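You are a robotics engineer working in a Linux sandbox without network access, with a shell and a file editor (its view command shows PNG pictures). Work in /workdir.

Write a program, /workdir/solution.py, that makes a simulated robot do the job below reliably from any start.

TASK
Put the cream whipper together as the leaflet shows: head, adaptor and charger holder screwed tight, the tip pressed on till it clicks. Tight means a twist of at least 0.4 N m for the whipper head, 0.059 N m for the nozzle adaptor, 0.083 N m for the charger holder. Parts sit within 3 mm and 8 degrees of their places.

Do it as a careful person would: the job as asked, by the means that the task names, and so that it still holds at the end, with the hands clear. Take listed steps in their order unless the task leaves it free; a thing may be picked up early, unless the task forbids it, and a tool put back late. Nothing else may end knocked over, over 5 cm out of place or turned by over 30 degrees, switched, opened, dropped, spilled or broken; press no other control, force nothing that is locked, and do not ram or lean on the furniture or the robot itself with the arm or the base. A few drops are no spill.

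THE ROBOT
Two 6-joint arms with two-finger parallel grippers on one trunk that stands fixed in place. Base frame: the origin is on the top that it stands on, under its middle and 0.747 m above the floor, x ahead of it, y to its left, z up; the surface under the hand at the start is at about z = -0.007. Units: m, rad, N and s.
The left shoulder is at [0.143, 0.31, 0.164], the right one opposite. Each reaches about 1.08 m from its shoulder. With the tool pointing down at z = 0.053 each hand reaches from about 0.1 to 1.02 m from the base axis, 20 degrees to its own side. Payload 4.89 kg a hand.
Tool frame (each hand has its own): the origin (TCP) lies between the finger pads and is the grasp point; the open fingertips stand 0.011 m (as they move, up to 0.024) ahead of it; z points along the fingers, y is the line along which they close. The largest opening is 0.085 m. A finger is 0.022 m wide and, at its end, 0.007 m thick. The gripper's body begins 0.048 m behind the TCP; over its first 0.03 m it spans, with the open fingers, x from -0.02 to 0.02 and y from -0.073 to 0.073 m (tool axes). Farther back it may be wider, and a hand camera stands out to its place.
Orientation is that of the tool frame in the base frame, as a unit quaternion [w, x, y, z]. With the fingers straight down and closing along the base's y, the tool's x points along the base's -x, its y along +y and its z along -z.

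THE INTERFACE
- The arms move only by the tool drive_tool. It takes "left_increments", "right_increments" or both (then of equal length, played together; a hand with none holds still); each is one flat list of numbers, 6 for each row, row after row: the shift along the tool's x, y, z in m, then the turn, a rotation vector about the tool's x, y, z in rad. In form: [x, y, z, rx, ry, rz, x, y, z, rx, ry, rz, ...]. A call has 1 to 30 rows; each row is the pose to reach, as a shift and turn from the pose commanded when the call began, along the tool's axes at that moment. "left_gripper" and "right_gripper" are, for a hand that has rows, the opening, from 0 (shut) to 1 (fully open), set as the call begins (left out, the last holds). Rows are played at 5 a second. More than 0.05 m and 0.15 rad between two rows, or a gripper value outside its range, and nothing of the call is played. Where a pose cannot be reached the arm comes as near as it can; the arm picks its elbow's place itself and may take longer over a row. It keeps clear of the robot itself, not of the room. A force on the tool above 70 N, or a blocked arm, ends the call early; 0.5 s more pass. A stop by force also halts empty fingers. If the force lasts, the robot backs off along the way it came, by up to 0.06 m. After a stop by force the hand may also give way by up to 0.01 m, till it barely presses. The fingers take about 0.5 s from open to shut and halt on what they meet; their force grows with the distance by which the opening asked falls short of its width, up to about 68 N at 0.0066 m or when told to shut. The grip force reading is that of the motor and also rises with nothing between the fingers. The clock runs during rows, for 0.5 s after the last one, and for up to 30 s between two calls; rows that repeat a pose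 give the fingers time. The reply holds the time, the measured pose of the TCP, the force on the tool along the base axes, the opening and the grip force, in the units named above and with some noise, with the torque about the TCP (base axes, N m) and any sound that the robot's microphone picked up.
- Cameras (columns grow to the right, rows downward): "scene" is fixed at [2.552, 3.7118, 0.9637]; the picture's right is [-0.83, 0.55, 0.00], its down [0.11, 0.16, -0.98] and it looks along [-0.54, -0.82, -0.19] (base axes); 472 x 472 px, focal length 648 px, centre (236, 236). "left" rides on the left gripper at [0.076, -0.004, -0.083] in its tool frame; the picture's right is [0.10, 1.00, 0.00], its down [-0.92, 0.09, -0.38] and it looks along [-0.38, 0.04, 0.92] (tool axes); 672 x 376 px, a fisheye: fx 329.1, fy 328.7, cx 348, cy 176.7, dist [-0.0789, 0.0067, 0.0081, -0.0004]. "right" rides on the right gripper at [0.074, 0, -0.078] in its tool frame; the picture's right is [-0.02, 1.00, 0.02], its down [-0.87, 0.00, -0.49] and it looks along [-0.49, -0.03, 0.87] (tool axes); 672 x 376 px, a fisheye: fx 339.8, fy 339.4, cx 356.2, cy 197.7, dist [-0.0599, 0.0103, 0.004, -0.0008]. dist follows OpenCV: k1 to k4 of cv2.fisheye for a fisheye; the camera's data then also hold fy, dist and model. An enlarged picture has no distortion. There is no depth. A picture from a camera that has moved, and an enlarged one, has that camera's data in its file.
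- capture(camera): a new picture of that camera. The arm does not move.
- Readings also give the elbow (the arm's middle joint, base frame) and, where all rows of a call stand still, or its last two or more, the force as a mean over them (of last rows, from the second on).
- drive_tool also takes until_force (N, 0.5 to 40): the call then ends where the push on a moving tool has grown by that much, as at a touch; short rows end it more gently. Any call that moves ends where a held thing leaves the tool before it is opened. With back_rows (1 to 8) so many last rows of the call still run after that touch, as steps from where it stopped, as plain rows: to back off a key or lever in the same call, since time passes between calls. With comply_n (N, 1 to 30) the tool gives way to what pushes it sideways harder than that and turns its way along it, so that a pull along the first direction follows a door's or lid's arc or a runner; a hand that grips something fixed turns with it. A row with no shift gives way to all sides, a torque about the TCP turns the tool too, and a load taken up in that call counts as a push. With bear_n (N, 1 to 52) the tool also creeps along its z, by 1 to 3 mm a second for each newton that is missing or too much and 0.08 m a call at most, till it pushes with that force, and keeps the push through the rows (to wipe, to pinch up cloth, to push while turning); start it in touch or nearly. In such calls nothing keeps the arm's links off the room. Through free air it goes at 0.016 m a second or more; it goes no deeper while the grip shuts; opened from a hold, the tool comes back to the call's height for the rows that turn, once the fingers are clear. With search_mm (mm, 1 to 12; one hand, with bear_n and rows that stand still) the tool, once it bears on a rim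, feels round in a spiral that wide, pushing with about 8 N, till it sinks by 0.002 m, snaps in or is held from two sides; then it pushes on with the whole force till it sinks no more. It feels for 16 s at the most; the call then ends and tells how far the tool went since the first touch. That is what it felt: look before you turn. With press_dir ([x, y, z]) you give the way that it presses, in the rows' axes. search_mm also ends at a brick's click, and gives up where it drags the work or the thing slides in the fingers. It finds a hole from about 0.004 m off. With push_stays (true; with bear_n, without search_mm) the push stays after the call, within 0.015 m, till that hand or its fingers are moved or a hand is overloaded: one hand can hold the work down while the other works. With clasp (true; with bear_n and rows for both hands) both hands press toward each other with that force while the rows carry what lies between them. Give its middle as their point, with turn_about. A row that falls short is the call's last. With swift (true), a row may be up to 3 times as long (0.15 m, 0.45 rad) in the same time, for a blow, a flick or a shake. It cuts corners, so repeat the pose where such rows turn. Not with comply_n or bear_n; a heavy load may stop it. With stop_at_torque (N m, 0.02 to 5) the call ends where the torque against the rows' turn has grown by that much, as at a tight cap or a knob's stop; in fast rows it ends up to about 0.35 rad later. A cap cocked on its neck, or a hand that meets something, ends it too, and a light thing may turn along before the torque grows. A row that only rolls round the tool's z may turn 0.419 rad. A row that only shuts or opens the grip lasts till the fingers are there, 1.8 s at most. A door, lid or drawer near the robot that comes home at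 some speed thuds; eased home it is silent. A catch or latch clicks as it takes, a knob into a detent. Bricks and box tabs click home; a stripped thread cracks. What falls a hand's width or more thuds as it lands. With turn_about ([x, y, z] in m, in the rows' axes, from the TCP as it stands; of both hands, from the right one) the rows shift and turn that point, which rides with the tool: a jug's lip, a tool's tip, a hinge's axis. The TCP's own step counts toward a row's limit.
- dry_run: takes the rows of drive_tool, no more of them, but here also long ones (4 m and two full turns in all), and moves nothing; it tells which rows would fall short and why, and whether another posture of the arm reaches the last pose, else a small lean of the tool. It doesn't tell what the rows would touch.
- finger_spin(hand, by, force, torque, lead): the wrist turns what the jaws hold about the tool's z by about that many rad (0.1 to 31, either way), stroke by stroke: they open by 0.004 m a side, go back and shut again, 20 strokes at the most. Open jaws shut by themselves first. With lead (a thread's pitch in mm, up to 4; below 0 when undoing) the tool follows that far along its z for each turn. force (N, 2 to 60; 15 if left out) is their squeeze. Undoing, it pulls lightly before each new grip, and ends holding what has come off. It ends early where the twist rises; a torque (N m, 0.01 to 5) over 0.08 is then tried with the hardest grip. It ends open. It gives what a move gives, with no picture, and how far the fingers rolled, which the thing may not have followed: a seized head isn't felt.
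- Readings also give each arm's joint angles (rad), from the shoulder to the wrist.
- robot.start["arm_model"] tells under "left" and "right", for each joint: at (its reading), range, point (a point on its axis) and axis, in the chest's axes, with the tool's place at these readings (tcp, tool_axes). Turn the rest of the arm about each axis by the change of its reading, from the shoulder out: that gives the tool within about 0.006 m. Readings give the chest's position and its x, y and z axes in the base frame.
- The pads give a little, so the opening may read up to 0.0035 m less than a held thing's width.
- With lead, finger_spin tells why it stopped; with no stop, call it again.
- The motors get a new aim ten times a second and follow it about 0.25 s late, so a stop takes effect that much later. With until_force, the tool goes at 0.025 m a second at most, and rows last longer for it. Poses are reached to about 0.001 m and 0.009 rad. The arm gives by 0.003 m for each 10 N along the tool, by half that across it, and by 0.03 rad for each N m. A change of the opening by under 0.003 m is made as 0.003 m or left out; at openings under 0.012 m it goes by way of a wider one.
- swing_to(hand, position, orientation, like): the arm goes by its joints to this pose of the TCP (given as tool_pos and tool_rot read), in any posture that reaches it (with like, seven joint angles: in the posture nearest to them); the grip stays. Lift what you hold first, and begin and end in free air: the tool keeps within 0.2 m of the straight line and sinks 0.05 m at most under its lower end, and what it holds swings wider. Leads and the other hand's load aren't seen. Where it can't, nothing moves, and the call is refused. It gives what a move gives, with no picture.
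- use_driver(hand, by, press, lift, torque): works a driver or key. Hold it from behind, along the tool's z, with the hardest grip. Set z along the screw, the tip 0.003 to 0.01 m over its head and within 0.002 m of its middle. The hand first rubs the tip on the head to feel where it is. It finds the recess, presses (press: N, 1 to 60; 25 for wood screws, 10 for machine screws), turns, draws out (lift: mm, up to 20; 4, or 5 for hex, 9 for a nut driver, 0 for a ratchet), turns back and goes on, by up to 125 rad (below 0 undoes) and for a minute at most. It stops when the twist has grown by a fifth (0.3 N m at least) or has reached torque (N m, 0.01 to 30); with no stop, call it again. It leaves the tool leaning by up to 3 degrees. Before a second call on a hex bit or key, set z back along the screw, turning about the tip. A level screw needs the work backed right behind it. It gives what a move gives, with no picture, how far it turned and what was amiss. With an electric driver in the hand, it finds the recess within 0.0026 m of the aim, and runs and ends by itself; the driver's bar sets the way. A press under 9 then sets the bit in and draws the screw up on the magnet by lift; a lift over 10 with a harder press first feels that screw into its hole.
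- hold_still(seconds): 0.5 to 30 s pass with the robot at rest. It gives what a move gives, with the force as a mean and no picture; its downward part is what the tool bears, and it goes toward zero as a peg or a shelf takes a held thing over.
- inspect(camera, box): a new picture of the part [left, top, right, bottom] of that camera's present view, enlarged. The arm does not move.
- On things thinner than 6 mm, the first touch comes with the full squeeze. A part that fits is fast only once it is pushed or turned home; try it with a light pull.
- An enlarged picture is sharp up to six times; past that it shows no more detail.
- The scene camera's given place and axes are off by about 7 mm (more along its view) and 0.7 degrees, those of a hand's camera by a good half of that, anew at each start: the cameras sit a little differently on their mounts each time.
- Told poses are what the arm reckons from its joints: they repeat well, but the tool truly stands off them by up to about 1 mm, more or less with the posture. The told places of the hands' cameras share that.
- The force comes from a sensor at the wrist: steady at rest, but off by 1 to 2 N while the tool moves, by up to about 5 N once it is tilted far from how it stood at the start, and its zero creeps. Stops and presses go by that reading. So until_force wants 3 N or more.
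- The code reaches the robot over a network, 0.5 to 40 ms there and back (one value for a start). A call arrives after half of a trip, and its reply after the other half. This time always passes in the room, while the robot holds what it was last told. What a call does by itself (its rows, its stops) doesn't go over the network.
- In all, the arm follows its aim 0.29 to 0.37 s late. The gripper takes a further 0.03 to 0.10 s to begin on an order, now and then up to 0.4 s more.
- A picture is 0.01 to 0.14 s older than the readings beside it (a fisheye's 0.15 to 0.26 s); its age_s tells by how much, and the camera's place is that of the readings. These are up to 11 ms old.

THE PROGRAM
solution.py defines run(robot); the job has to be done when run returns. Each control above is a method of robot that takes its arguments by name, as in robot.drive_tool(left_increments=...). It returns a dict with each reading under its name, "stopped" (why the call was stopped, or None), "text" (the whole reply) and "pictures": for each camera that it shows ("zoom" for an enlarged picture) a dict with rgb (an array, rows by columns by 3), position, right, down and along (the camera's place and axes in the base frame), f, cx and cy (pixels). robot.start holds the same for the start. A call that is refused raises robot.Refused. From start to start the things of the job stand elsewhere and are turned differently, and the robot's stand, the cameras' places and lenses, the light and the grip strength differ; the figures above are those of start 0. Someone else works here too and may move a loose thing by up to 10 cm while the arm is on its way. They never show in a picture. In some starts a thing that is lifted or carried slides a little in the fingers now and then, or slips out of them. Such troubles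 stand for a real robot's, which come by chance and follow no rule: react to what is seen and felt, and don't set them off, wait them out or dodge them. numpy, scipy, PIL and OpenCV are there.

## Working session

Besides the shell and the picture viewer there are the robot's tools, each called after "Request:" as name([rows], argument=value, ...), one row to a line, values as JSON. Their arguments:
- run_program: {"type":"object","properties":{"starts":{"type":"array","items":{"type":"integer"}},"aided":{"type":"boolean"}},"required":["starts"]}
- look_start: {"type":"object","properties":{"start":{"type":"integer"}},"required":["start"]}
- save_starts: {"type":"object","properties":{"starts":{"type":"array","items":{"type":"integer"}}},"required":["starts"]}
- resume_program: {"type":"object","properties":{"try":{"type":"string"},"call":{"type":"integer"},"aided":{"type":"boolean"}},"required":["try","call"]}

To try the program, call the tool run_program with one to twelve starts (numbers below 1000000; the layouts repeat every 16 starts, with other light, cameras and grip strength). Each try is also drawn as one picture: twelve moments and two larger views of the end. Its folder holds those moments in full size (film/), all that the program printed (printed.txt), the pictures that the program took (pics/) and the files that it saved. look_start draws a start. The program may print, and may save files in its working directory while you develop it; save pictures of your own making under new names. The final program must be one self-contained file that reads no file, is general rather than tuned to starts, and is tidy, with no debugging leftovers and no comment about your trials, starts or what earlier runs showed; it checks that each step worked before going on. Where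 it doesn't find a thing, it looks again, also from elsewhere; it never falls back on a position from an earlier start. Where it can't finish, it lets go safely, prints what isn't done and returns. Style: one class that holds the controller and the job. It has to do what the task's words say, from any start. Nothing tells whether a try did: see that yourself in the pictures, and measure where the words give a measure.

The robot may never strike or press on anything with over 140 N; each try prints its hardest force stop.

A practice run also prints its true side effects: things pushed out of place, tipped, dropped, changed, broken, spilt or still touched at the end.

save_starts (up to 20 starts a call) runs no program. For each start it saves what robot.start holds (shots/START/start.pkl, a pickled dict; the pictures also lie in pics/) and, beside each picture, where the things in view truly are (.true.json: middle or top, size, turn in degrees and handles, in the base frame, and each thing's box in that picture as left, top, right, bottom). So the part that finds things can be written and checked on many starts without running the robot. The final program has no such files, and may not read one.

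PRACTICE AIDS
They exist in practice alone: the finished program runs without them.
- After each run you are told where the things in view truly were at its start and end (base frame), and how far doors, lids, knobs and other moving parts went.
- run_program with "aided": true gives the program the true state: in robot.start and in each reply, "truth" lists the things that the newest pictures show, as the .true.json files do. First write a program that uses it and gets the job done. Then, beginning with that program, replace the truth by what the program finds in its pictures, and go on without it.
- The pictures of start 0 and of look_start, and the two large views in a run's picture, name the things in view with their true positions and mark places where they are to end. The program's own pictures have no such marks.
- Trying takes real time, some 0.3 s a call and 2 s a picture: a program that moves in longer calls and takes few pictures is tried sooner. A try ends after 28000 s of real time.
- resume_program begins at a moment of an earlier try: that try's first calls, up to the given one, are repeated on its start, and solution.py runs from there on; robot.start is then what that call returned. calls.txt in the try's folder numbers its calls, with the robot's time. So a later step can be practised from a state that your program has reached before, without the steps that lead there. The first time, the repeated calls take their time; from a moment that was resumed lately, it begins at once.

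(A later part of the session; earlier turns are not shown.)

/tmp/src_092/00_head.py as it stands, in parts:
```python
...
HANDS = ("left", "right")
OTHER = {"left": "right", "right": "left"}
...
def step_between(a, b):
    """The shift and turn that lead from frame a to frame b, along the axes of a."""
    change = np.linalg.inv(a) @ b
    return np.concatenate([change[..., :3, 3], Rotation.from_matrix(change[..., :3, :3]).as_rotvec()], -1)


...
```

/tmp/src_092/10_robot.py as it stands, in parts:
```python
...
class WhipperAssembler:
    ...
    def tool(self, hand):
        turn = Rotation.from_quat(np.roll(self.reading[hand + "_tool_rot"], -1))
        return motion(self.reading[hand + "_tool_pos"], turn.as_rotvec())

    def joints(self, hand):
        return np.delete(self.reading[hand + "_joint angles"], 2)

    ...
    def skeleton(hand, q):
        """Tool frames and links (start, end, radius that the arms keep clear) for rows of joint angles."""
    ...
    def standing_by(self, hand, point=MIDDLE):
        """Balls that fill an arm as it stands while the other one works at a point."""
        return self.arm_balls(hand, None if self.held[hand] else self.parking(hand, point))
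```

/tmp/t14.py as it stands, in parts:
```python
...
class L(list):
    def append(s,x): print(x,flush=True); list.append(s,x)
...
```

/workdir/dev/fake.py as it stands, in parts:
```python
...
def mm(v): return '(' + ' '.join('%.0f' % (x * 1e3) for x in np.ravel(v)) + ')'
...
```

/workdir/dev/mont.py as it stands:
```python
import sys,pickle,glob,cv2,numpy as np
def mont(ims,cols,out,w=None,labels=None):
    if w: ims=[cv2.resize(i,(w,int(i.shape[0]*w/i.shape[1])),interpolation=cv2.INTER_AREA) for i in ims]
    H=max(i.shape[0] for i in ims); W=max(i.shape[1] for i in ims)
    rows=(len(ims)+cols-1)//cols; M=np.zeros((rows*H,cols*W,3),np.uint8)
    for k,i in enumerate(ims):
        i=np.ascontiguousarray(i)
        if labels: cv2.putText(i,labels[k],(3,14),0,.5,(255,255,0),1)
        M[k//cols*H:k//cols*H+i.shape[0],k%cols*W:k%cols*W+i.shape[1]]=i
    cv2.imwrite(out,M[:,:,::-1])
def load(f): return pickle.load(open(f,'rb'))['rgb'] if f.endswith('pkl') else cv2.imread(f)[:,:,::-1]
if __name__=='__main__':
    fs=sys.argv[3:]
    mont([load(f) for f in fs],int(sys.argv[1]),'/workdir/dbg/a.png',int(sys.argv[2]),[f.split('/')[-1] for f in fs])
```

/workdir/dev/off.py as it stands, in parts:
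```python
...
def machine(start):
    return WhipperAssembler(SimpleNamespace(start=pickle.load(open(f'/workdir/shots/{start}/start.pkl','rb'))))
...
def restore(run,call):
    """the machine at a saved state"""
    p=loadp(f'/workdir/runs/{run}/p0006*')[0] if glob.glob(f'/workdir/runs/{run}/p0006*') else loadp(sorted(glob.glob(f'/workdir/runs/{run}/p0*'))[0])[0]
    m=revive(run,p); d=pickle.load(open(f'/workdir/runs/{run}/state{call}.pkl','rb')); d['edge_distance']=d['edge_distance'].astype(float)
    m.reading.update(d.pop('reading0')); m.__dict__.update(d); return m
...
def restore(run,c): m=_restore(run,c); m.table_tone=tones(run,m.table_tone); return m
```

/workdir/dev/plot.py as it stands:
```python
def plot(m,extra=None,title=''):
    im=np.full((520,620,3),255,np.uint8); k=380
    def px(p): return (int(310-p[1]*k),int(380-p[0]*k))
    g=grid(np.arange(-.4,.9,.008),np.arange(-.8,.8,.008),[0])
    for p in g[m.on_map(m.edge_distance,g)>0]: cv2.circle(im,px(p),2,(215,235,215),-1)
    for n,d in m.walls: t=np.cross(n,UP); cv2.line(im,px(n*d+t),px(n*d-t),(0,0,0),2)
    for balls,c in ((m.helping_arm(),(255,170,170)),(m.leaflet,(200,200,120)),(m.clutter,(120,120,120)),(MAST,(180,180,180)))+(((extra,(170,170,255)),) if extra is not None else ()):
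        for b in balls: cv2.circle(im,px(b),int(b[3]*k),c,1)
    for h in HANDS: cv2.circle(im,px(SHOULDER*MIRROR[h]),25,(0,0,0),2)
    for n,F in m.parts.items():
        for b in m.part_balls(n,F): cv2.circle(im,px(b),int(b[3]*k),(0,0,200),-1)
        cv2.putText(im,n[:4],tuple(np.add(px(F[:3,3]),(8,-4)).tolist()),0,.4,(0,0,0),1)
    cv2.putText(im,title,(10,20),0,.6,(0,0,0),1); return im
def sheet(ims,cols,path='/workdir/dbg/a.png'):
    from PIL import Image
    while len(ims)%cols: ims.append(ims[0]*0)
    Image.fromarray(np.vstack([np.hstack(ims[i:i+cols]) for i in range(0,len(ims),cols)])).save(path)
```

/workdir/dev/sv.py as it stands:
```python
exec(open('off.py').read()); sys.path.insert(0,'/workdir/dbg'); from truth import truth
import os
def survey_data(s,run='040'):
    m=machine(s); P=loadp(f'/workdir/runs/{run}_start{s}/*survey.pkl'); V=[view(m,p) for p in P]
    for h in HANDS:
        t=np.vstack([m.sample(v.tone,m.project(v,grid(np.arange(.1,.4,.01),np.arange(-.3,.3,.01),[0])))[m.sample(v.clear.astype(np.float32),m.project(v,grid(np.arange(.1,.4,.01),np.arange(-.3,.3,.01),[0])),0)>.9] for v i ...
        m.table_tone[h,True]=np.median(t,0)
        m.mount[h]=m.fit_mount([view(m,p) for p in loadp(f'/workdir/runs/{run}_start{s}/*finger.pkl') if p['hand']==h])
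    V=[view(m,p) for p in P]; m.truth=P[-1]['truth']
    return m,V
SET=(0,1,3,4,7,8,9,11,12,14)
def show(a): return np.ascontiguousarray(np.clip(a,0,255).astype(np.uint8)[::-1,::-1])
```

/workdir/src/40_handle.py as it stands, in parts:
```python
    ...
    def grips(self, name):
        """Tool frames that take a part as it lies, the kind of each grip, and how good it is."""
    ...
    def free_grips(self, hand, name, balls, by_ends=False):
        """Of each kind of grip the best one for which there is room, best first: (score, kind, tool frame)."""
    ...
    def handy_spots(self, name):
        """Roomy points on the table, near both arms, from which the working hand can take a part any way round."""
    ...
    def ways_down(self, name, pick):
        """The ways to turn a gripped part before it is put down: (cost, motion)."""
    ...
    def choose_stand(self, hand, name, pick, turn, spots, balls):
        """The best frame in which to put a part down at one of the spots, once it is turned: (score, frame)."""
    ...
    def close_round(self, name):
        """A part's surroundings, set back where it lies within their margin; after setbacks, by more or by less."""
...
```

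```bash
cd /workdir; grep -v "^#[0-9]*    \." runs/093_start226/log.txt | cut -c1-200 | sed -n 1,150p; cat runs/093_start230/log.txt runs/093_start230/calls.txt | cut -c1-600
```

```text
#48 table (-6.2) None
#55 examine gasket (217.6 85.1 -6.2) x20 [0.44, 0.19, 0.17, 0.19, 0.16, 0.49]  scale 1.001
#62 examine piston (474.9 74.6 -6.2) x20 [0.27, 0.18, 0.11, 0.09, 0.06, 0.32]  
#69 examine adaptor (102.0 24.2 -6.2) x18 [0.05, 0.05, 0.2, 0.17, 0.2, 0.25]  
#76 examine charger (292.0 95.5 -6.2) x21 [0.27, 0.13, 0.08, 0.09, 0.07, 0.28]  
#84 examine bottle (175.5 -48.8 -6.2) x21 [0.38, 0.05, 0.08, 0.1, 0.1, 0.4]  
#93 examine holder (252.3 313.9 -6.2) x22 [0.05, 0.03, 0.35, 0.24, 0.34, 0.37]  
#104 examine tip (242.2 -54.5 -6.2) x22 [0.11, 0.08, 0.31, 0.16, 0.3, 0.37]  
#111 examine head (382.0 108.5 -6.2) x24 [0.36, 0.17, 0.36, 0.15, 0.16, 0.36]  
#111 ===== survey True sim 204s real 226s
#111 SITE True right ('(380.0 -210.0 -6.2)', '(174.4 -49.4 -6.2)', array([ 0.61,  0.39,  2.72,  1.54, -2.18, -0.  ])) 44s
#111 RELOCATE bottle
#111 TAKE left bottle lean 0 to axis 0
#118 sight left bottle [0.54] (0.5 -0.8 0.0) 
#126 grip bottle [0.55, 0.55] (0.5 0.3 -0.0) 0.2deg 
#129 grip bottle [0.56, 0.56] (0.0 -0.2 0.0) 0.1deg 
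#141 examine bottle (380.0 -210.5 -6.2) x24 [0.43, 0.09, 0.13, 0.11, 0.07, 0.46]  
#149 sight right bottle [0.54] (0.9 -2.5 0.0) 
#160 measure bottle [0.37] (-0.1 4.5 0.0) 
#160 TAKE left gasket lean 0 to axis 0
#165 sight left gasket [0.76] (0.7 0.9 0.0) 
#172 grip gasket [0.63, 0.63] (-0.2 -0.0 0.9) 0.3deg 
#175 grip gasket [0.63, 0.63] (0.0 0.0 -0.1) 0.1deg 
#177 foot gasket (0.0 -0.5 0.0)
#177 foot gasket (0.0 -0.5 0.0)
#187 HOME gasket (0.5) 
#187 ===== add gasket True sim 352s real 409s
#194 measure bottle [0.41] (0.9 -0.2 0.0) 
#194 TAKE left head lean 0 to axis 0
#199 sight left head [0.53] (-0.1 1.6 0.0) 
#206 grip head [0.5, 0.49] (0.3 0.1 0.3) 0.2deg 
#209 grip head [0.47, 0.47] (-0.3 -0.0 0.0) 0.5deg 
#216 foot head (0.1 0.3 -0.0)
#216 foot head (0.1 0.3 -0.0)
#290 TWIST head 0.82 [0.01, -0.06, -0.07, 0.27, 0.4, 0.59, 0.69, 0.69, 0.61, 0.55, 0.65, 0.61, 0.53, 0.83, 0.96]
#297 measure head [0.3, 0.14, 0.3] (-0.9 -1.3 0.0) 
#303 HOME head (-0.3) 
#303 ===== add head True sim 588s real 783s
#310 measure head [0.31, 0.3, 0.3] (-0.7 1.0 0.0) 
#310 TAKE left piston lean 0 to axis 0
#315 sight left piston [0.42] (0.3 0.5 0.0) 
#321 !! SETBACK RuntimeError('the piston is not between the fingers') grasp<take<bring<add<persist
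#330 examine piston (472.1 73.7 -6.2) x0 [0.02, 0.02, 0.03, 0.02, 0.02, 0.03]  
#353 examine piston (438.0 -20.5 -6.2) x18 [0.12, 0.24, 0.09, 0.06, 0.07, 0.25]  
#353 RELOCATE piston
#353 TAKE left piston lean 0 to axis 180
#357 sight left piston [0.39] (1.3 -0.4 0.0) 
#364 grip piston [0.39, 0.4] (0.1 0.1 0.5) 0.5deg 
#367 grip piston [0.39, 0.4] (-0.3 -0.0 0.4) 0.2deg 
#378 examine piston (415.5 34.5 -6.2) x18 [0.12, 0.25, 0.09, 0.08, 0.09, 0.26]  
#378 RELOCATE piston
#378 TAKE left piston lean 0 to axis 180
#383 sight left piston [0.39] (-0.1 -0.4 0.0) 
#390 grip piston [0.41, 0.41] (0.8 0.1 -0.2) 0.4deg 
#393 grip piston [0.38, 0.39] (0.1 0.0 -0.2) 0.1deg 
#404 examine piston (415.7 -0.8 -6.2) x18 [0.13, 0.24, 0.09, 0.07, 0.07, 0.24]  
#404 RELOCATE piston
#404 TAKE left piston lean 0 to axis 180
#409 sight left piston [0.39] (1.3 -0.1 0.0) 
#417 grip piston [0.39, 0.42] (0.7 0.0 0.0) 0.3deg 
#420 grip piston [0.39, 0.4] (0.3 0.0 -0.4) 0.3deg 
#431 examine piston (415.5 35.2 -6.2) x18 [0.12, 0.23, 0.06, 0.08, 0.07, 0.26]  
#431 RELOCATE piston
#431 TAKE left piston lean 0 to axis 180
#435 sight left piston [0.4] (1.0 -0.1 0.0) 
#442 grip piston [0.4, 0.4] (0.2 0.0 0.1) 0.0deg 
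#445 grip piston [0.38, 0.39] (0.1 0.0 -0.0) 0.1deg 
#456 examine piston (415.3 70.2 -6.2) x18 [0.12, 0.24, 0.06, 0.08, 0.06, 0.24]  
#456 !! SETBACK RuntimeError('no grip takes the piston to its seat') bring<add<persist
#457 RELOCATE piston
#457 TAKE left piston lean 0 to axis 180
#462 sight left piston [0.4] (-0.1 -0.2 0.0) 
#470 grip piston [0.38, 0.39] (-0.5 -0.1 0.6) 0.5deg 
#473 grip piston [0.35, 0.35] (-0.2 0.0 0.1) 0.2deg 
#484 examine piston (415.2 34.7 -6.2) x18 [0.13, 0.23, 0.09, 0.1, 0.07, 0.24]  
#484 RELOCATE piston
#484 TAKE left piston lean 0 to axis 180
#488 sight left piston [0.39] (0.8 -0.0 0.0) 
#495 grip piston [0.36, 0.38] (-0.3 0.1 0.7) 0.5deg 
#498 grip piston [0.37, 0.37] (-0.2 -0.0 0.3) 0.2deg 
#509 examine piston (414.8 70.0 -6.2) x19 [0.15, 0.25, 0.07, 0.08, 0.07, 0.26]  
#509 RELOCATE piston
#509 TAKE left piston lean 0 to axis 180
#513 sight left piston [0.41] (0.5 0.1 0.0) 
#521 grip piston [0.35, 0.36] (-0.4 -0.1 0.4) 0.5deg 
#524 grip piston [0.38, 0.39] (-0.2 -0.0 0.2) 0.2deg 
#535 examine piston (415.0 69.2 -6.2) x17 [0.12, 0.23, 0.09, 0.07, 0.07, 0.25]  
#535 RELOCATE piston
#535 TAKE left piston lean 0 to axis 180
#539 sight left piston [0.4] (1.3 -0.6 0.0) 
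#546 grip piston [0.41, 0.41] (0.2 0.0 0.6) 0.6deg 
#549 grip piston [0.38, 0.38] (-0.1 -0.0 0.1) 0.1deg 
#560 examine piston (415.0 104.5 -6.2) x19 [0.13, 0.25, 0.09, 0.08, 0.07, 0.26]  
#560 !! SETBACK RuntimeError('no grip takes the piston to its seat') bring<add<persist
#596 examine piston (416.2 108.6 -6.2) x19 [0.12, 0.26, 0.08, 0.1, 0.09, 0.27]  
#596 SITE True right ('(378.5 -208.5 -6.2)', '(378.5 -208.5 -6.2)', array([ 0.62,  0.39,  2.72,  1.53, -2.2 , -0.  ])) 3s
#596 RELOCATE piston
#596 TAKE left piston lean 0 to axis 180
#603 sight left piston [0.39] (0.8 0.9 0.0) 
#610 grip piston [0.38, 0.38] (0.6 0.1 -0.2) 0.4deg 
#613 grip piston [0.38, 0.4] (0.0 0.0 -0.1) 0.0deg 
#624 examine piston (415.6 69.4 -6.2) x18 [0.13, 0.25, 0.08, 0.09, 0.09, 0.25]  
#624 RELOCATE piston
#624 TAKE right piston lean 0 to axis 180
#630 sight right piston [0.39] (0.6 -1.6 0.0) 
#637 grip piston [0.37, 0.38] (-1.0 -0.0 0.5) 0.4deg 
#640 grip piston [0.38, 0.38] (-0.3 -0.0 0.3) 0.2deg 
#653 examine piston (415.3 69.6 -6.2) x19 [0.13, 0.25, 0.08, 0.07, 0.09, 0.25]  
#653 RELOCATE piston
#653 TAKE left piston lean 0 to axis 180
#658 sight left piston [0.4] (-0.1 -0.3 0.0) 
#665 grip piston [0.39, 0.4] (0.7 0.1 -0.1) 0.4deg 
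#668 grip piston [0.39, 0.39] (0.4 0.0 -0.4) 0.5deg 
#679 examine piston (415.5 104.5 -6.2) x19 [0.12, 0.25, 0.07, 0.11, 0.08, 0.27]  
#679 RELOCATE piston
#679 TAKE left piston lean 0 to axis 180
#684 sight left piston [0.41] (1.0 -0.5 0.0) 
#691 grip piston [0.43, 0.43] (0.6 0.0 -0.2) 0.6deg 
#694 grip piston [0.4, 0.4] (0.2 0.0 -0.3) 0.1deg 
#707 examine piston (381.0 105.1 -6.2) x19 [0.12, 0.26, 0.09, 0.1, 0.09, 0.26]  
#707 !! SETBACK RuntimeError('no grip takes the piston to its seat') bring<add<persist
#708 RELOCATE piston
#708 TAKE right piston lean 0 to axis 180
#714 sight right piston [0.42] (0.8 -0.3 0.0) 
#722 grip piston [0.39, 0.39] (-0.4 0.0 0.6) 0.9deg 
#725 grip piston [0.4, 0.4] (-0.1 0.0 0.2) 0.1deg 
#736 examine piston (415.2 70.2 -6.2) x20 [0.12, 0.27, 0.08, 0.09, 0.09, 0.28]  
#736 RELOCATE piston
#736 TAKE right piston lean 0 to axis 180
#741 sight right piston [0.41] (0.2 0.7 0.0) 
#748 grip piston [0.36, 0.37] (0.3 0.0 -0.3) 0.5deg 
#751 grip piston [0.37, 0.37] (0.4 0.0 -0.5) 0.3deg 
#762 examine piston (415.5 35.0 -6.2) x21 [0.11, 0.27, 0.1, 0.08, 0.09, 0.28]  
#762 RELOCATE piston
#762 TAKE left piston lean 0 to axis 180
#769 sight left piston [0.41] (0.6 0.9 0.0) 
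#776 grip piston [0.4, 0.41] (-0.2 0.1 0.5) 0.5deg 
#779 grip piston [0.38, 0.38] (-0.1 0.0 0.1) 0.1deg 
#792 examine piston (380.2 69.8 -6.2) x18 [0.12, 0.25, 0.08, 0.08, 0.09, 0.28]  
#792 RELOCATE piston
#792 TAKE left piston lean 0 to axis 180
#798 sight left piston [0.41] (-0.5 0.4 0.0) 
#805 grip piston [0.33, 0.34] (-0.3 0.0 0.4) 0.3deg 
#808 grip piston [0.35, 0.35] (-0.3 -0.0 0.3) 0.3deg 
#819 examine piston (380.6 70.2 -6.2) x17 [0.12, 0.23, 0.07, 0.08, 0.1, 0.23]  
#819 !! SETBACK RuntimeError('no grip takes the piston to its seat') bring<add<persist
#820 RELOCATE piston
#820 TAKE left piston lean 0 to axis 180
#826 sight left piston [0.39] (0.8 1.1 0.0) 
#833 grip piston [0.41, 0.41] (0.3 -0.0 -0.2) 0.5deg 
#3 !! SETBACK Refused('row 1 steps farther than a row can; nothing moved') _answer<call<call<drive<follow<travel<go<survey<persist
1 1.5 s drive_tool
2 2.3 s drive_tool
3 4.4 s drive_tool
```

```bash
cd /workdir; f(){ awk -v a=$2 -v b=$3 '{n=substr($1,2)+0} n>=a&&n<=b' runs/093_start$1/log.txt | cut -c1-230; }; echo 226; f 226 310 322; echo 225; f 225 300 350; echo 227; f 227 325 385; sed -n 314,323p runs/093_start226/calls.txt; grep -h "not between" runs/08[5-9]*/log.txt runs/093*/log.txt -H | cut -c1-120
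```

```text
226
#310 measure head [0.31, 0.3, 0.3] (-0.7 1.0 0.0) 
#310 TAKE left piston lean 0 to axis 0
#315 sight left piston [0.42] (0.3 0.5 0.0) 
#319    . L {'until_force': 6} [] (472.8 73.2 31.4) F [0.3, 0.1, 1.6] M [-0.01, 0.09, -0.01] w 0.0228
#320    . L {'left_gripper': 0.0} [] (472.8 73.2 31.4) F [0.9, 0.1, 1.4] M [-0.01, 0.14, 0.01] w 0.0
#321 !! SETBACK RuntimeError('the piston is not between the fingers') grasp<take<bring<add<persist
225
#304 sight left piston [0.44] (-0.3 0.5 0.0) 
#309    . L {'until_force': 6} [] (311.1 135.8 38.3) F [-0.8, 0.8, 0.0] M [-0.1, -0.1, 0.02] w 0.0239
#310    . L {'left_gripper': 0.0} [] (311.1 135.8 38.3) F [-0.8, 1.0, 0.0] M [-0.14, -0.1, 0.02] w 0.0
#311 !! SETBACK RuntimeError('the piston is not between the fingers') grasp<take<bring<add<persist
#320 examine piston (311.1 136.1 -2.4) x0 [0.01, 0.0, 0.0, 0.0, 0.0, 0.01]  
#344 examine piston (251.8 137.6 -2.4) x35 [0.11, 0.14, 0.38, 0.38, 0.38, 0.48]  
227
#326 measure head [0.47, 0.47, 0.47] (0.1 -0.0 0.0) 
#326 TAKE right piston lean 0 to axis 0
#331 sight right piston [0.43] (0.4 -0.6 0.0) 
#334    . R {'until_force': 6} [] (589.4 -389.4 36.9) F [0.3, 0.1, 0.9] M [0.01, 0.07, 0.0] w 0.0241
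#335    . R {'right_gripper': 0.0} [] (589.4 -389.3 36.9) F [0.4, 0.3, 1.1] M [-0.03, 0.07, 0.0] w 0.0
#336 !! SETBACK RuntimeError('the piston is not between the fingers') grasp<take<bring<add<persist
#345 examine piston (589.5 -389.2 -0.7) x0 [0.0, 0.0, 0.0, 0.0, 0.0, 0.0]  
#368 examine piston (506.7 -348.2 -0.7) x24 [0.11, 0.17, 0.34, 0.13, 0.34, 0.41]  
#368 RELOCATE piston
#368 TAKE right piston lean 0 to axis 90
#372 sight right piston [0.33] (0.2 -0.1 0.0) 
#375    . R {'until_force': 6} ['stopped in row 8 (right hand): the force on the tool changed by as much as was asked'] (508.7 -339.2 33.4) F [0.7, 0.0, 0.4] M [0.01, 0.11, -0.01] w 0.034
#375 !! SETBACK RuntimeError('the fingers met something above the piston') take<relocate<bring<add<persist
#385 examine piston (505.7 -347.0 -0.7) x28 [0.12, 0.18, 0.37, 0.12, 0.13, 0.46]  
#385 RELOCATE piston
#385 TAKE right piston lean 0 to axis 90
314 607.4 s hold_still
315 607.4 s inspect
316 608.5 s drive_tool
317 609.5 s drive_tool
318 610.6 s drive_tool
319 612.9 s drive_tool
320 614.4 s drive_tool
321 615.9 s drive_tool
322 617.0 s hold_still
323 618.3 s drive_tool
runs/085_start161/log.txt:#355 !! SETBACK RuntimeError('the adaptor is not between the fingers') grasp<take<bring<add<pe
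runs/085_start175/log.txt:#1186 !! SETBACK RuntimeError('the tip is not between the fingers') grasp<take<bring<add<persi
runs/089_start188/log.txt:#176 !! SETBACK RuntimeError('the gasket is not between the fingers') grasp<take<relocate<brin
runs/089_start188/log.txt:#502 !! SETBACK RuntimeError('the gasket is not between the fingers') grasp<take<bring<add<per
runs/089_start188/log.txt:#581 !! SETBACK RuntimeError('the gasket is not between the fingers') grasp<take<bring<add<per
runs/089_start188/log.txt:#630 !! SETBACK RuntimeError('the gasket is not between the fingers') grasp<take<bring<add<per
runs/089_start188/log.txt:#669 !! SETBACK RuntimeError('the gasket is not between the fingers') grasp<take<bring<add<per
runs/089_start188/log.txt:#718 !! SETBACK RuntimeError('the gasket is not between the fingers') grasp<take<bring<add<per
runs/089_start188/log.txt:#782 !! SETBACK RuntimeError('the gasket is not between the fingers') grasp<take<bring<add<per
runs/089_start188/log.txt:#831 !! SETBACK RuntimeError('the gasket is not between the fingers') grasp<take<bring<add<per
runs/089_start192/log.txt:#744 !! SETBACK RuntimeError('the adaptor is not between the fingers') grasp<take<bring<add<pe
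runs/089_start206/log.txt:#555 !! SETBACK RuntimeError('the piston is not between the fingers') grasp<take<relocate<brin
runs/093_start225/log.txt:#311 !! SETBACK RuntimeError('the piston is not between the fingers') grasp<take<bring<add<per
runs/093_start226/log.txt:#321 !! SETBACK RuntimeError('the piston is not between the fingers') grasp<take<bring<add<per
runs/093_start227/log.txt:#336 !! SETBACK RuntimeError('the piston is not between the fingers') grasp<take<bring<add<per
```

```bash
cd /workdir/dev; cat off.py; cat fr.sh; cat worlds.py | head -50; ls ../runs/093_start226 | grep state | head -30 | tr '\n' ' '; ls *.py | tr '\n' ' '
```

```text
"""offline harness"""
import glob,pickle,time,sys
exec(''.join(open(f).read() for f in sorted(glob.glob('/workdir/src/[0-9]*.py'))))
from mont import mont
np.set_printoptions(precision=4,suppress=True,linewidth=170)
def loadp(pat): return [pickle.load(open(f,'rb')) for f in sorted(glob.glob(pat))]
def machine(start):
    return WhipperAssembler(SimpleNamespace(start=pickle.load(open(f'/workdir/shots/{start}/start.pkl','rb'))))
def view(m,p):
    m.reading.update(p['state']); return m.make_view(p['hand'],p)
def draw(m,v,pts,im=None,col=(255,0,255)):
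    im=np.ascontiguousarray(v.lens['rgb'][...,:3]).copy() if im is None else im
    for u in m.project(v,pts):
        if np.all(abs(u)<3000): cv2.circle(im,tuple(int(x) for x in np.round(u*8)),10,col,-1,cv2.LINE_AA,3)
    return im
def drawpart(m,v,name,F,im=None,col=(255,0,255),s=None):
    return draw(m,v,m.outline(m.solids(name),v,F@np.diag([MM*(s or m.scale)]*3+[1]))[0],im,col)
def loadj(pat):
    P=loadp(pat if pat.startswith('/') else '/workdir/runs/'+pat)
    for p in P:
        if p['rgb'].ndim<3: p['rgb']=cv2.imdecode(p['rgb'],1)
    return P
def revive(run,p):
    """the machine as it was when picture p was taken"""
    import re
    m=machine(0); fs=sorted(glob.glob(f'/workdir/runs/{run}/state*.pkl'),key=lambda f:int(re.findall(r'state(\d+)',f)[0]))
    if fs: d=pickle.load(open(fs[0],'rb')); d['edge_distance']=d['edge_distance'].astype(float); m.__dict__.update(d)
    m.__dict__.update(p['me']); m.reading.update(p['state'])
    for h in HANDS:
        for f in sorted(glob.glob(f'/workdir/runs/{run}/p*calibrate*.pkl')):
            c=pickle.load(open(f,'rb'))
            if c['hand']==h and 'dist' in c:
                r=dict(m.reading); m.reading.update(c['state']); m.told_mount[h]=np.linalg.inv(m.tool(h))@pose(c['position'],c['along'],c['right']); m.lens[h]={k:c[k] for k in ('f','fy','cx','cy','dist')}; m.reading=r; break
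    return m
def restore(run,call):
    """the machine at a saved state"""
    p=loadp(f'/workdir/runs/{run}/p0006*')[0] if glob.glob(f'/workdir/runs/{run}/p0006*') else loadp(sorted(glob.glob(f'/workdir/runs/{run}/p0*'))[0])[0]
    m=revive(run,p); d=pickle.load(open(f'/workdir/runs/{run}/state{call}.pkl','rb')); d['edge_distance']=d['edge_distance'].astype(float)
    m.reading.update(d.pop('reading0')); m.__dict__.update(d); return m
import os
def tones(run,old):
    """old runs: a stand-in for the enlarged pictures' table tone"""
    if not old or isinstance(next(iter(old)),tuple): return old
    f=f'/tmp/T{run}.pkl'
    if not os.path.exists(f):
        mix=np.array([[1,0,1/3],[-1,-1,1/3],[0,1,1/3]],np.float32); T={h:[] for h in HANDS}
        for g in sorted(glob.glob(f'/workdir/runs/{run}/p*examine*')+glob.glob(f'/workdir/runs/{run}/p*sight*')):
            p=loadj(g)[0]; T[p['hand']].append(np.median((np.log(p['rgb'][::8,::8].astype(np.float32)+12)@mix).reshape(-1,3),0))
        pickle.dump({h:np.median(t,0) for h,t in T.items() if t},open(f,'wb'))
    Z=pickle.load(open(f,'rb')); new={(h,True):t for h,t in old.items()}
    new.update({(h,False):np.float32(np.r_[Z.get(h,t)[:2],t[2]]) for h,t in old.items()}); return new
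_revive,_restore=revive,restore
def revive(run,p): m=_revive(run,p); m.table_tone=tones(run,m.table_tone); return m
def restore(run,c): m=_restore(run,c); m.table_tone=tones(run,m.table_tone); return m
#!/bin/bash
# fr.sh RUN CALL files : build with the program's state of that run at (or just before) that call; files define exp(s)
cd /workdir/dev; python3 - "$1" "$2" <<'P' > /tmp/state.py
import sys,glob,re,pickle,base64,zlib
from types import SimpleNamespace
run,call=sys.argv[1],int(sys.argv[2])
S=sorted((int(re.findall(r'state(\d+)',f)[0]),f) for f in glob.glob(f'/workdir/runs/{run}/state*.pkl')); S=[x for x in S if x[0]<=call]
d=pickle.load(open(S[-1][1],'rb'))
P=sorted((int(re.findall(r'/p(\d+)_',f)[0]),f) for f in glob.glob(f'/workdir/runs/{run}/p0*.pkl')); P=[x for x in P if S[-1][0]<x[0]<=call]
if P: d.update(pickle.load(open(P[-1][1],'rb'))['me'])
d['calls']=call
print("STATE=%r"%base64.b64encode(zlib.compress(pickle.dumps(d))).decode())
print('''
def run(robot):
    import base64, zlib
    Dev.SAVE = False; s = Dev(robot); n = s.calls; Dev.SAVE = True; t = s.truth
    s.__dict__.update(pickle.loads(zlib.decompress(base64.b64decode(STATE)))); s.calls += n; s.truth.update(t); s.edge_distance = s.edge_distance.astype(float)
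    try: exp(s)
    except SystemExit: pass
''')
P
shift; shift; ./f.sh /tmp/state.py "$@"
"""worlds after the survey, cached in /tmp/W*.pkl"""
exec(open('/workdir/dev/sv.py').read()); exec(open('/workdir/dev/plot.py').read())
import re
KEYS=('parts','scale','table','walls','leaflet','clutter','edge_distance','mount')
def true_frame(t,n):
    c=np.array(t['centre'],float); a=np.radians(t['yaw'])
    if n=='head': return pose(np.r_[c[:2],t['foot_top_z'][0]]-heading(a+np.pi/2)*(t['size'][1]-t['size'][0])/2,UP,heading(a))
    if t['tilt']<30: return pose(np.r_[c[:2],t['foot_top_z'][0]])
    return pose(c-heading(a)*t['size'][2]/2,heading(a),UP)
def states(run): return sorted(int(re.findall(r'state(\d+)',f)[0]) for f in glob.glob(f'/workdir/runs/{run}/state*.pkl'))
def wide(run):
    m=restore(run,states(run)[0]); r=dict(m.reading)
    V=[view(m,p) for p in loadj(f'{run}/p*calibrate*.pkl') if 'dist' in p]; m.reading=r; return m,V
def random_world(seed):
    r=np.random.default_rng(seed); m=machine(0); m.__dict__.update(world('14')); m.scale=r.uniform(.95,1.1); m.table=r.uniform(-.01,0); sg=r.choice([-1,1])
    roomy=seed>=1000
    a,d=(r.uniform(-.15,.15),r.uniform(.71,.78)) if roomy else (sg*np.radians(r.uniform(35,54)),r.uniform(.475,.54))
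    F=pose(UP*m.table,UP,heading(a)); m.walls=[(heading(a),d)]; loc=seen_from(F,MAP)
    m.edge_distance=ndimage.distance_transform_edt((loc[...,0]>d-.84)&(loc[...,0]<d+.05)&(np.abs(loc[...,1])<.9)&(np.abs(MAP[...,1])<.82))*CELL
    yaw=r.normal()*.15; W=r.uniform(.39,.45); side=r.uniform(-.2,.2) if roomy else -sg*r.uniform(.32,.5)
    c=placed(F,(d-.19-.15*abs(yaw)-.1*r.random()**2,side,0)); back=heading(a+yaw); across=heading(a+yaw+np.pi/2)*W
    sh=c-across/2+grid(np.linspace(0,1,22),np.linspace(0,1,17))@[across,W*(.36*back+.63*UP)]; m.leaflet=np.insert(sh,3,.016,axis=1)
    under=c-across/2+grid(np.linspace(0,1,22),np.linspace(0,1,10))@[across,W*.46*back]; m.clutter=np.insert(under+UP*.01,3,.007,axis=1); m.parts={}
    def spot(): return placed(F,(r.uniform(d-.65,d-.25),side+r.uniform(-.28,.28),0))
    def free(b,gap):
        o=np.vstack([MAST,m.surroundings()]); return (cdist(b[:,:2],o[:,:2])-b[:,3:]-o[:,3]).min()>gap and all((m.floor(b[:,:3]+x)==m.table).all() for x in grid([-.02,.02],[-.02,.02],[0]))
    while True:
        b=np.insert(placed(pose(spot(),UP,heading(r.uniform(0,7))),grid(np.arange(-.064,.065,.008),np.arange(-.024,.025,.008),[.01])),3,.007,axis=1)
        if free(b,.03): m.clutter=np.vstack([m.clutter,b]); break
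    for n in PARTS:
        while True:
            h=heading(r.uniform(0,7)); f=pose(spot()+UP*m.radius(n)-h*m.length(n)/2,h,UP) if n in('adaptor','holder','tip') or (n=='charger' and r.random()<.1) else pose(spot(),UP,h)
            if free(m.part_balls(n,f),.028): m.parts[n]=f; break
    return {k:getattr(m,k) for k in KEYS}
def world(s):
    if str(s)[0]=='r': return random_world(int(s[1:]))
    f=f'/tmp/W{s}.pkl'
    if not os.path.exists(f):
        if str(s).isdigit():
            m,V=survey_data(int(s)); m.find_table(V); m.find_wall(V,m.find_leaflet(V)); m.rule_out(V,m.leaflet)
            m.scale=m.truth['bottle']['size'][2]/.122; m.table=m.truth['bottle']['foot_top_z'][0]
            for n in PARTS: m.parts[n]=true_frame(m.truth[n],n)
        else:
            m,V=wide(s); t=m.table; m.table=-.005; m.find_table(V); m.find_wall(V,m.find_leaflet(V)); m.rule_out(V,m.leaflet); m.table=t
        for n in m.parts: m.rule_out(V,m.part_balls(n,m.parts[n]))
        m.find_clutter(V); pickle.dump({k:getattr(m,k) for k in KEYS},open(f,'wb'))
    return pickle.load(open(f,'rb'))
ALL=[str(s) for s in SET]+[os.path.basename(d) for d in sorted(glob.glob('/workdir/runs/067_start*'),key=lambda d:int(d.split('start')[1]))]
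state1056.pkl state111.pkl state1195.pkl state1311.pkl state1429.pkl state1538.pkl state1680.pkl state1793.pkl state187.pkl state1907.pkl state2024.pkl state2174.pkl state2176.pkl state303.pkl state321.pkl state456.pkl state560.pkl state707.pkl state819.pkl state939.pkl a1.py a2.py a3.py base.py bench.py c1.py c2.py cal0.py cm.py cmpz.py col.py d1.py devmix.py e1.py e10.py e11.py e12.py e13.py e14.py e15.py e16.py e17.py e18.py e19.py e2.py e20.py e21.py e3.py e4.py e5.py e6.py e7.py e8.py e9.py ed.py exp.py fake.py fing.py full.py h1.py h10.py h11.py h12.py h13.py h14.py h15.py h16.py h2.py h3.py h4.py h5.py h6.py h7.py h8.py h9.py hc.py hd.py hm.py hw.py k1.py k2.py kit.py lf.py mont.py mos.py off.py p1.py p2.py plot.py rect.py rect2.py show.py sv.py t1.py t10.py t11.py t14.py t15.py t16.py t17.py t18.py t19.py t2.py t20.py t3.py t4.py t5.py t6.py t7.py t8.py t9.py top.py v1.py v2.py v3.py v4.py v5.py v6.py v7.py w185.py w185b.py w185c.py worlds.py x1.py 
```

Request:
save_starts(starts=[230])

```text
shots/230: start.pkl, pics/000_scene.true.json, pics/000_right.true.json, pics/000_left.true.json
```

```bash
cd /workdir/dev; cat > u1.py <<'EOF'
import sys; sys.argv=sys.argv[:1]
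exec(open('/workdir/dev/fake.py').read())
for s in sorted(int(os.path.basename(d)) for d in glob.glob('/workdir/shots/*')):
    m=machine(s); r=m.reading
    out=[]
    for h in HANDS:
        d=step_between(m.tool(h),m.skeleton(h,m.joints(h))[0][0])
        out.append('%s %s %s err %.1fmm %.3f'%(h[0],np.array(r[h+'_joint angles']).round(2),mm(r[h+'_tool_pos']),np.linalg.norm(d[:3])*1e3,np.linalg.norm(d[3:])))
    if s in (0,6,22,230) : print(s,*out,sep='\n   ')
EOF
python3 u1.py
cat > u2.py <<'EOF'
import sys; sys.argv=sys.argv[:1]
exec(open('/workdir/dev/fake.py').read())
m=restore('093_start226',456); n='piston'; print(m.parts[n], m.held)
spots=m.handy_spots(n); hand='left'
balls=np.vstack([m.close_round(n), m.standing_by(OTHER[hand], m.parts[n][:3,3])])
t,k,me=m.grips(n); print(len(t), sorted(set(np.round(np.degrees(np.arccos(-t[:,2,2]))))))
G=m.free_grips(hand,n,balls)
for sc,kind,p in G:
    W=m.ways_down(n,p)
    print('%.2f'%sc,kind,'lean %.0f'%np.degrees(np.arccos(-p[2,2].clip(-1,1))),'x.z %.2f'%p[2,0],[(c,'%.0f'%np.degrees(np.arccos(np.clip((tn@m.parts[n])[2,2],-1,1))),'%.2f'%m.choose_stand(hand,n,p,tn,spots,balls)[0]) for c,tn in W])
EOF
python3 u2.py
```

```text
0
   l [-0.65 -0.4   0.    1.96  1.56  1.57 -0.64] (401 509 319) err 0.8mm 0.002
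   r [0.75 0.18 0.   1.46 1.64 1.57 0.75] (384 63 314) err 0.4mm 0.001
6
   l [0.69 0.35 0.   1.22 1.57 1.57 0.7 ] (466 -91 322) err 1.0mm 0.001
   r [-0.5  -0.55  0.    2.03  1.48  1.57 -0.5 ] (359 -431 320) err 0.8mm 0.002
22
   l [0.73 0.15 0.   1.44 1.58 1.57 0.73] (386 -48 337) err 0.5mm 0.001
   r [-0.42 -0.48  0.    1.86  1.38  1.57 -0.42] (378 -414 373) err 1.0mm 0.002
230
   l [0.72 0.15 0.   1.52 1.67 1.57 0.72] (386 -46 302) err 1.0mm 0.001
   r [ 2.76 -1.22  0.    1.36  0.14  1.57  2.75] (237 -636 457) err 0.4mm 0.001
[[ 0.0995  0.995   0.      0.415 ]
 [ 0.995  -0.0995  0.      0.0706]
 [ 0.      0.     -1.      0.0155]
 [ 0.      0.      0.      1.    ]] {'left': None, 'right': namespace(name='bottle', frame=array([[-0.    ,  0.    ,  1.    , -0.0718],
       [ 0.995 , -0.0995,  0.    ,  0.0032],
       [ 0.0995,  0.995 ,  0.    ,  0.0127],
       [ 0.    ,  0.    ,  0.    ,  1.    ]]), width=0.0559, span=np.float64(0.05706605798361289), pick=array([[ 0.    , -0.    ,  1.    ,  0.3678],
       [ 0.    , -1.    , -0.    , -0.209 ],
       [ 1.    ,  0.    ,  0.    ,  0.0656],
       [ 0.    ,  0.    ,  0.    ,  1.    ]]), carried=False, squash=1.0)}
984 [np.float64(0.0), np.float64(15.0), np.float64(30.0), np.float64(45.0), np.float64(60.0)]
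1.83 64 lean 0 x.z -0.00 [(4, '90', '-inf'), (4, '90', '-inf'), (5, '180', '-0.66'), (5, '180', '-0.66')]
1.73 63 lean 0 x.z -0.00 [(4, '90', '-inf'), (4, '90', '-inf'), (5, '180', '-0.51'), (5, '180', '-0.51')]
1.61 59 lean 15 x.z -0.26 [(4, '90', '-inf'), (5, '180', '-0.66'), (5, '180', '-0.66')]
1.61 58 lean 15 x.z -0.26 [(4, '90', '-inf'), (5, '180', '-0.66'), (5, '180', '-0.66')]
1.58 57 lean 15 x.z -0.26 [(4, '90', '-inf'), (5, '180', '-0.61'), (5, '180', '-0.61')]
1.53 68 lean 15 x.z 0.26 [(4, '90', '-inf'), (5, '180', '-0.66'), (5, '180', '-0.66')]
1.53 69 lean 15 x.z 0.26 [(4, '90', '-inf'), (5, '180', '-0.66'), (5, '180', '-0.66')]
1.53 62 lean 0 x.z -0.00 [(4, '90', '-inf'), (4, '90', '-inf'), (5, '180', '-0.32'), (5, '180', '-0.32')]
1.50 67 lean 15 x.z 0.26 [(4, '90', '-inf'), (5, '180', '-0.61'), (5, '180', '-0.61')]
1.50 45 lean 45 x.z -0.71 [(4, '90', '-inf'), (5, '180', '-0.69'), (5, '180', '-0.69')]
1.50 46 lean 45 x.z -0.71 [(4, '90', '-inf'), (5, '180', '-0.69'), (5, '180', '-0.69')]
1.50 47 lean 45 x.z -0.71 [(4, '90', '-inf'), (5, '180', '-0.69'), (5, '180', '-0.69')]
1.50 49 lean 45 x.z -0.71 [(4, '90', '-inf'), (5, '180', '-0.69'), (5, '180', '-0.69')]
1.50 48 lean 45 x.z -0.71 [(4, '90', '-inf'), (5, '180', '-0.69'), (5, '180', '-0.69')]
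1.49 54 lean 30 x.z -0.50 [(4, '90', '-inf'), (5, '180', '-0.66'), (5, '180', '-0.66')]
1.49 53 lean 30 x.z -0.50 [(4, '90', '-inf'), (5, '180', '-0.66'), (5, '180', '-0.66')]
1.49 51 lean 30 x.z -0.50 [(4, '90', '-inf'), (5, '180', '-0.66'), (5, '180', '-0.66')]
1.49 52 lean 30 x.z -0.50 [(4, '90', '-inf'), (5, '180', '-0.66'), (5, '180', '-0.66')]
1.41 56 lean 15 x.z -0.26 [(4, '90', '-inf'), (5, '180', '-0.42'), (5, '180', '-0.42')]
1.36 50 lean 30 x.z -0.50 [(4, '90', '-inf'), (5, '180', '-0.49'), (5, '180', '-0.49')]
1.35 71 lean 30 x.z 0.50 [(4, '90', '-inf'), (5, '180', '-0.66'), (5, '180', '-0.66')]
1.35 72 lean 30 x.z 0.50 [(4, '90', '-inf'), (5, '180', '-0.66'), (5, '180', '-0.66')]
1.35 74 lean 30 x.z 0.50 [(4, '90', '-inf'), (5, '180', '-0.66'), (5, '180', '-0.66')]
1.35 73 lean 30 x.z 0.50 [(4, '90', '-inf'), (5, '180', '-0.66'), (5, '180', '-0.66')]
1.33 66 lean 15 x.z 0.26 [(4, '90', '-inf'), (5, '180', '-0.41'), (5, '180', '-0.41')]
1.31 80 lean 60 x.z 0.87 [(4, '90', '-inf'), (5, '180', '-0.69'), (5, '180', '-0.69')]
1.31 81 lean 60 x.z 0.87 [(4, '90', '-inf'), (5, '180', '-0.69'), (5, '180', '-0.69')]
1.31 82 lean 60 x.z 0.87 [(4, '90', '-inf'), (5, '180', '-0.69'), (5, '180', '-0.69')]
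1.31 84 lean 60 x.z 0.87 [(4, '90', '-inf'), (5, '180', '-0.69'), (5, '180', '-0.69')]
1.31 83 lean 60 x.z 0.87 [(4, '90', '-inf'), (5, '180', '-0.69'), (5, '180', '-0.69')]
1.30 77 lean 45 x.z 0.71 [(4, '90', '-inf'), (5, '180', '-0.67'), (5, '180', '-0.67')]
1.30 78 lean 45 x.z 0.71 [(4, '90', '-inf'), (5, '180', '-0.67'), (5, '180', '-0.67')]
1.30 76 lean 45 x.z 0.71 [(4, '90', '-inf'), (5, '180', '-0.67'), (5, '180', '-0.67')]
1.30 79 lean 45 x.z 0.71 [(4, '90', '-inf'), (5, '180', '-0.67'), (5, '180', '-0.67')]
1.30 75 lean 45 x.z 0.71 [(4, '90', '-inf'), (5, '180', '-0.67'), (5, '180', '-0.67')]
1.21 70 lean 30 x.z 0.50 [(4, '90', '-inf'), (5, '180', '-0.49'), (5, '180', '-0.49')]
```

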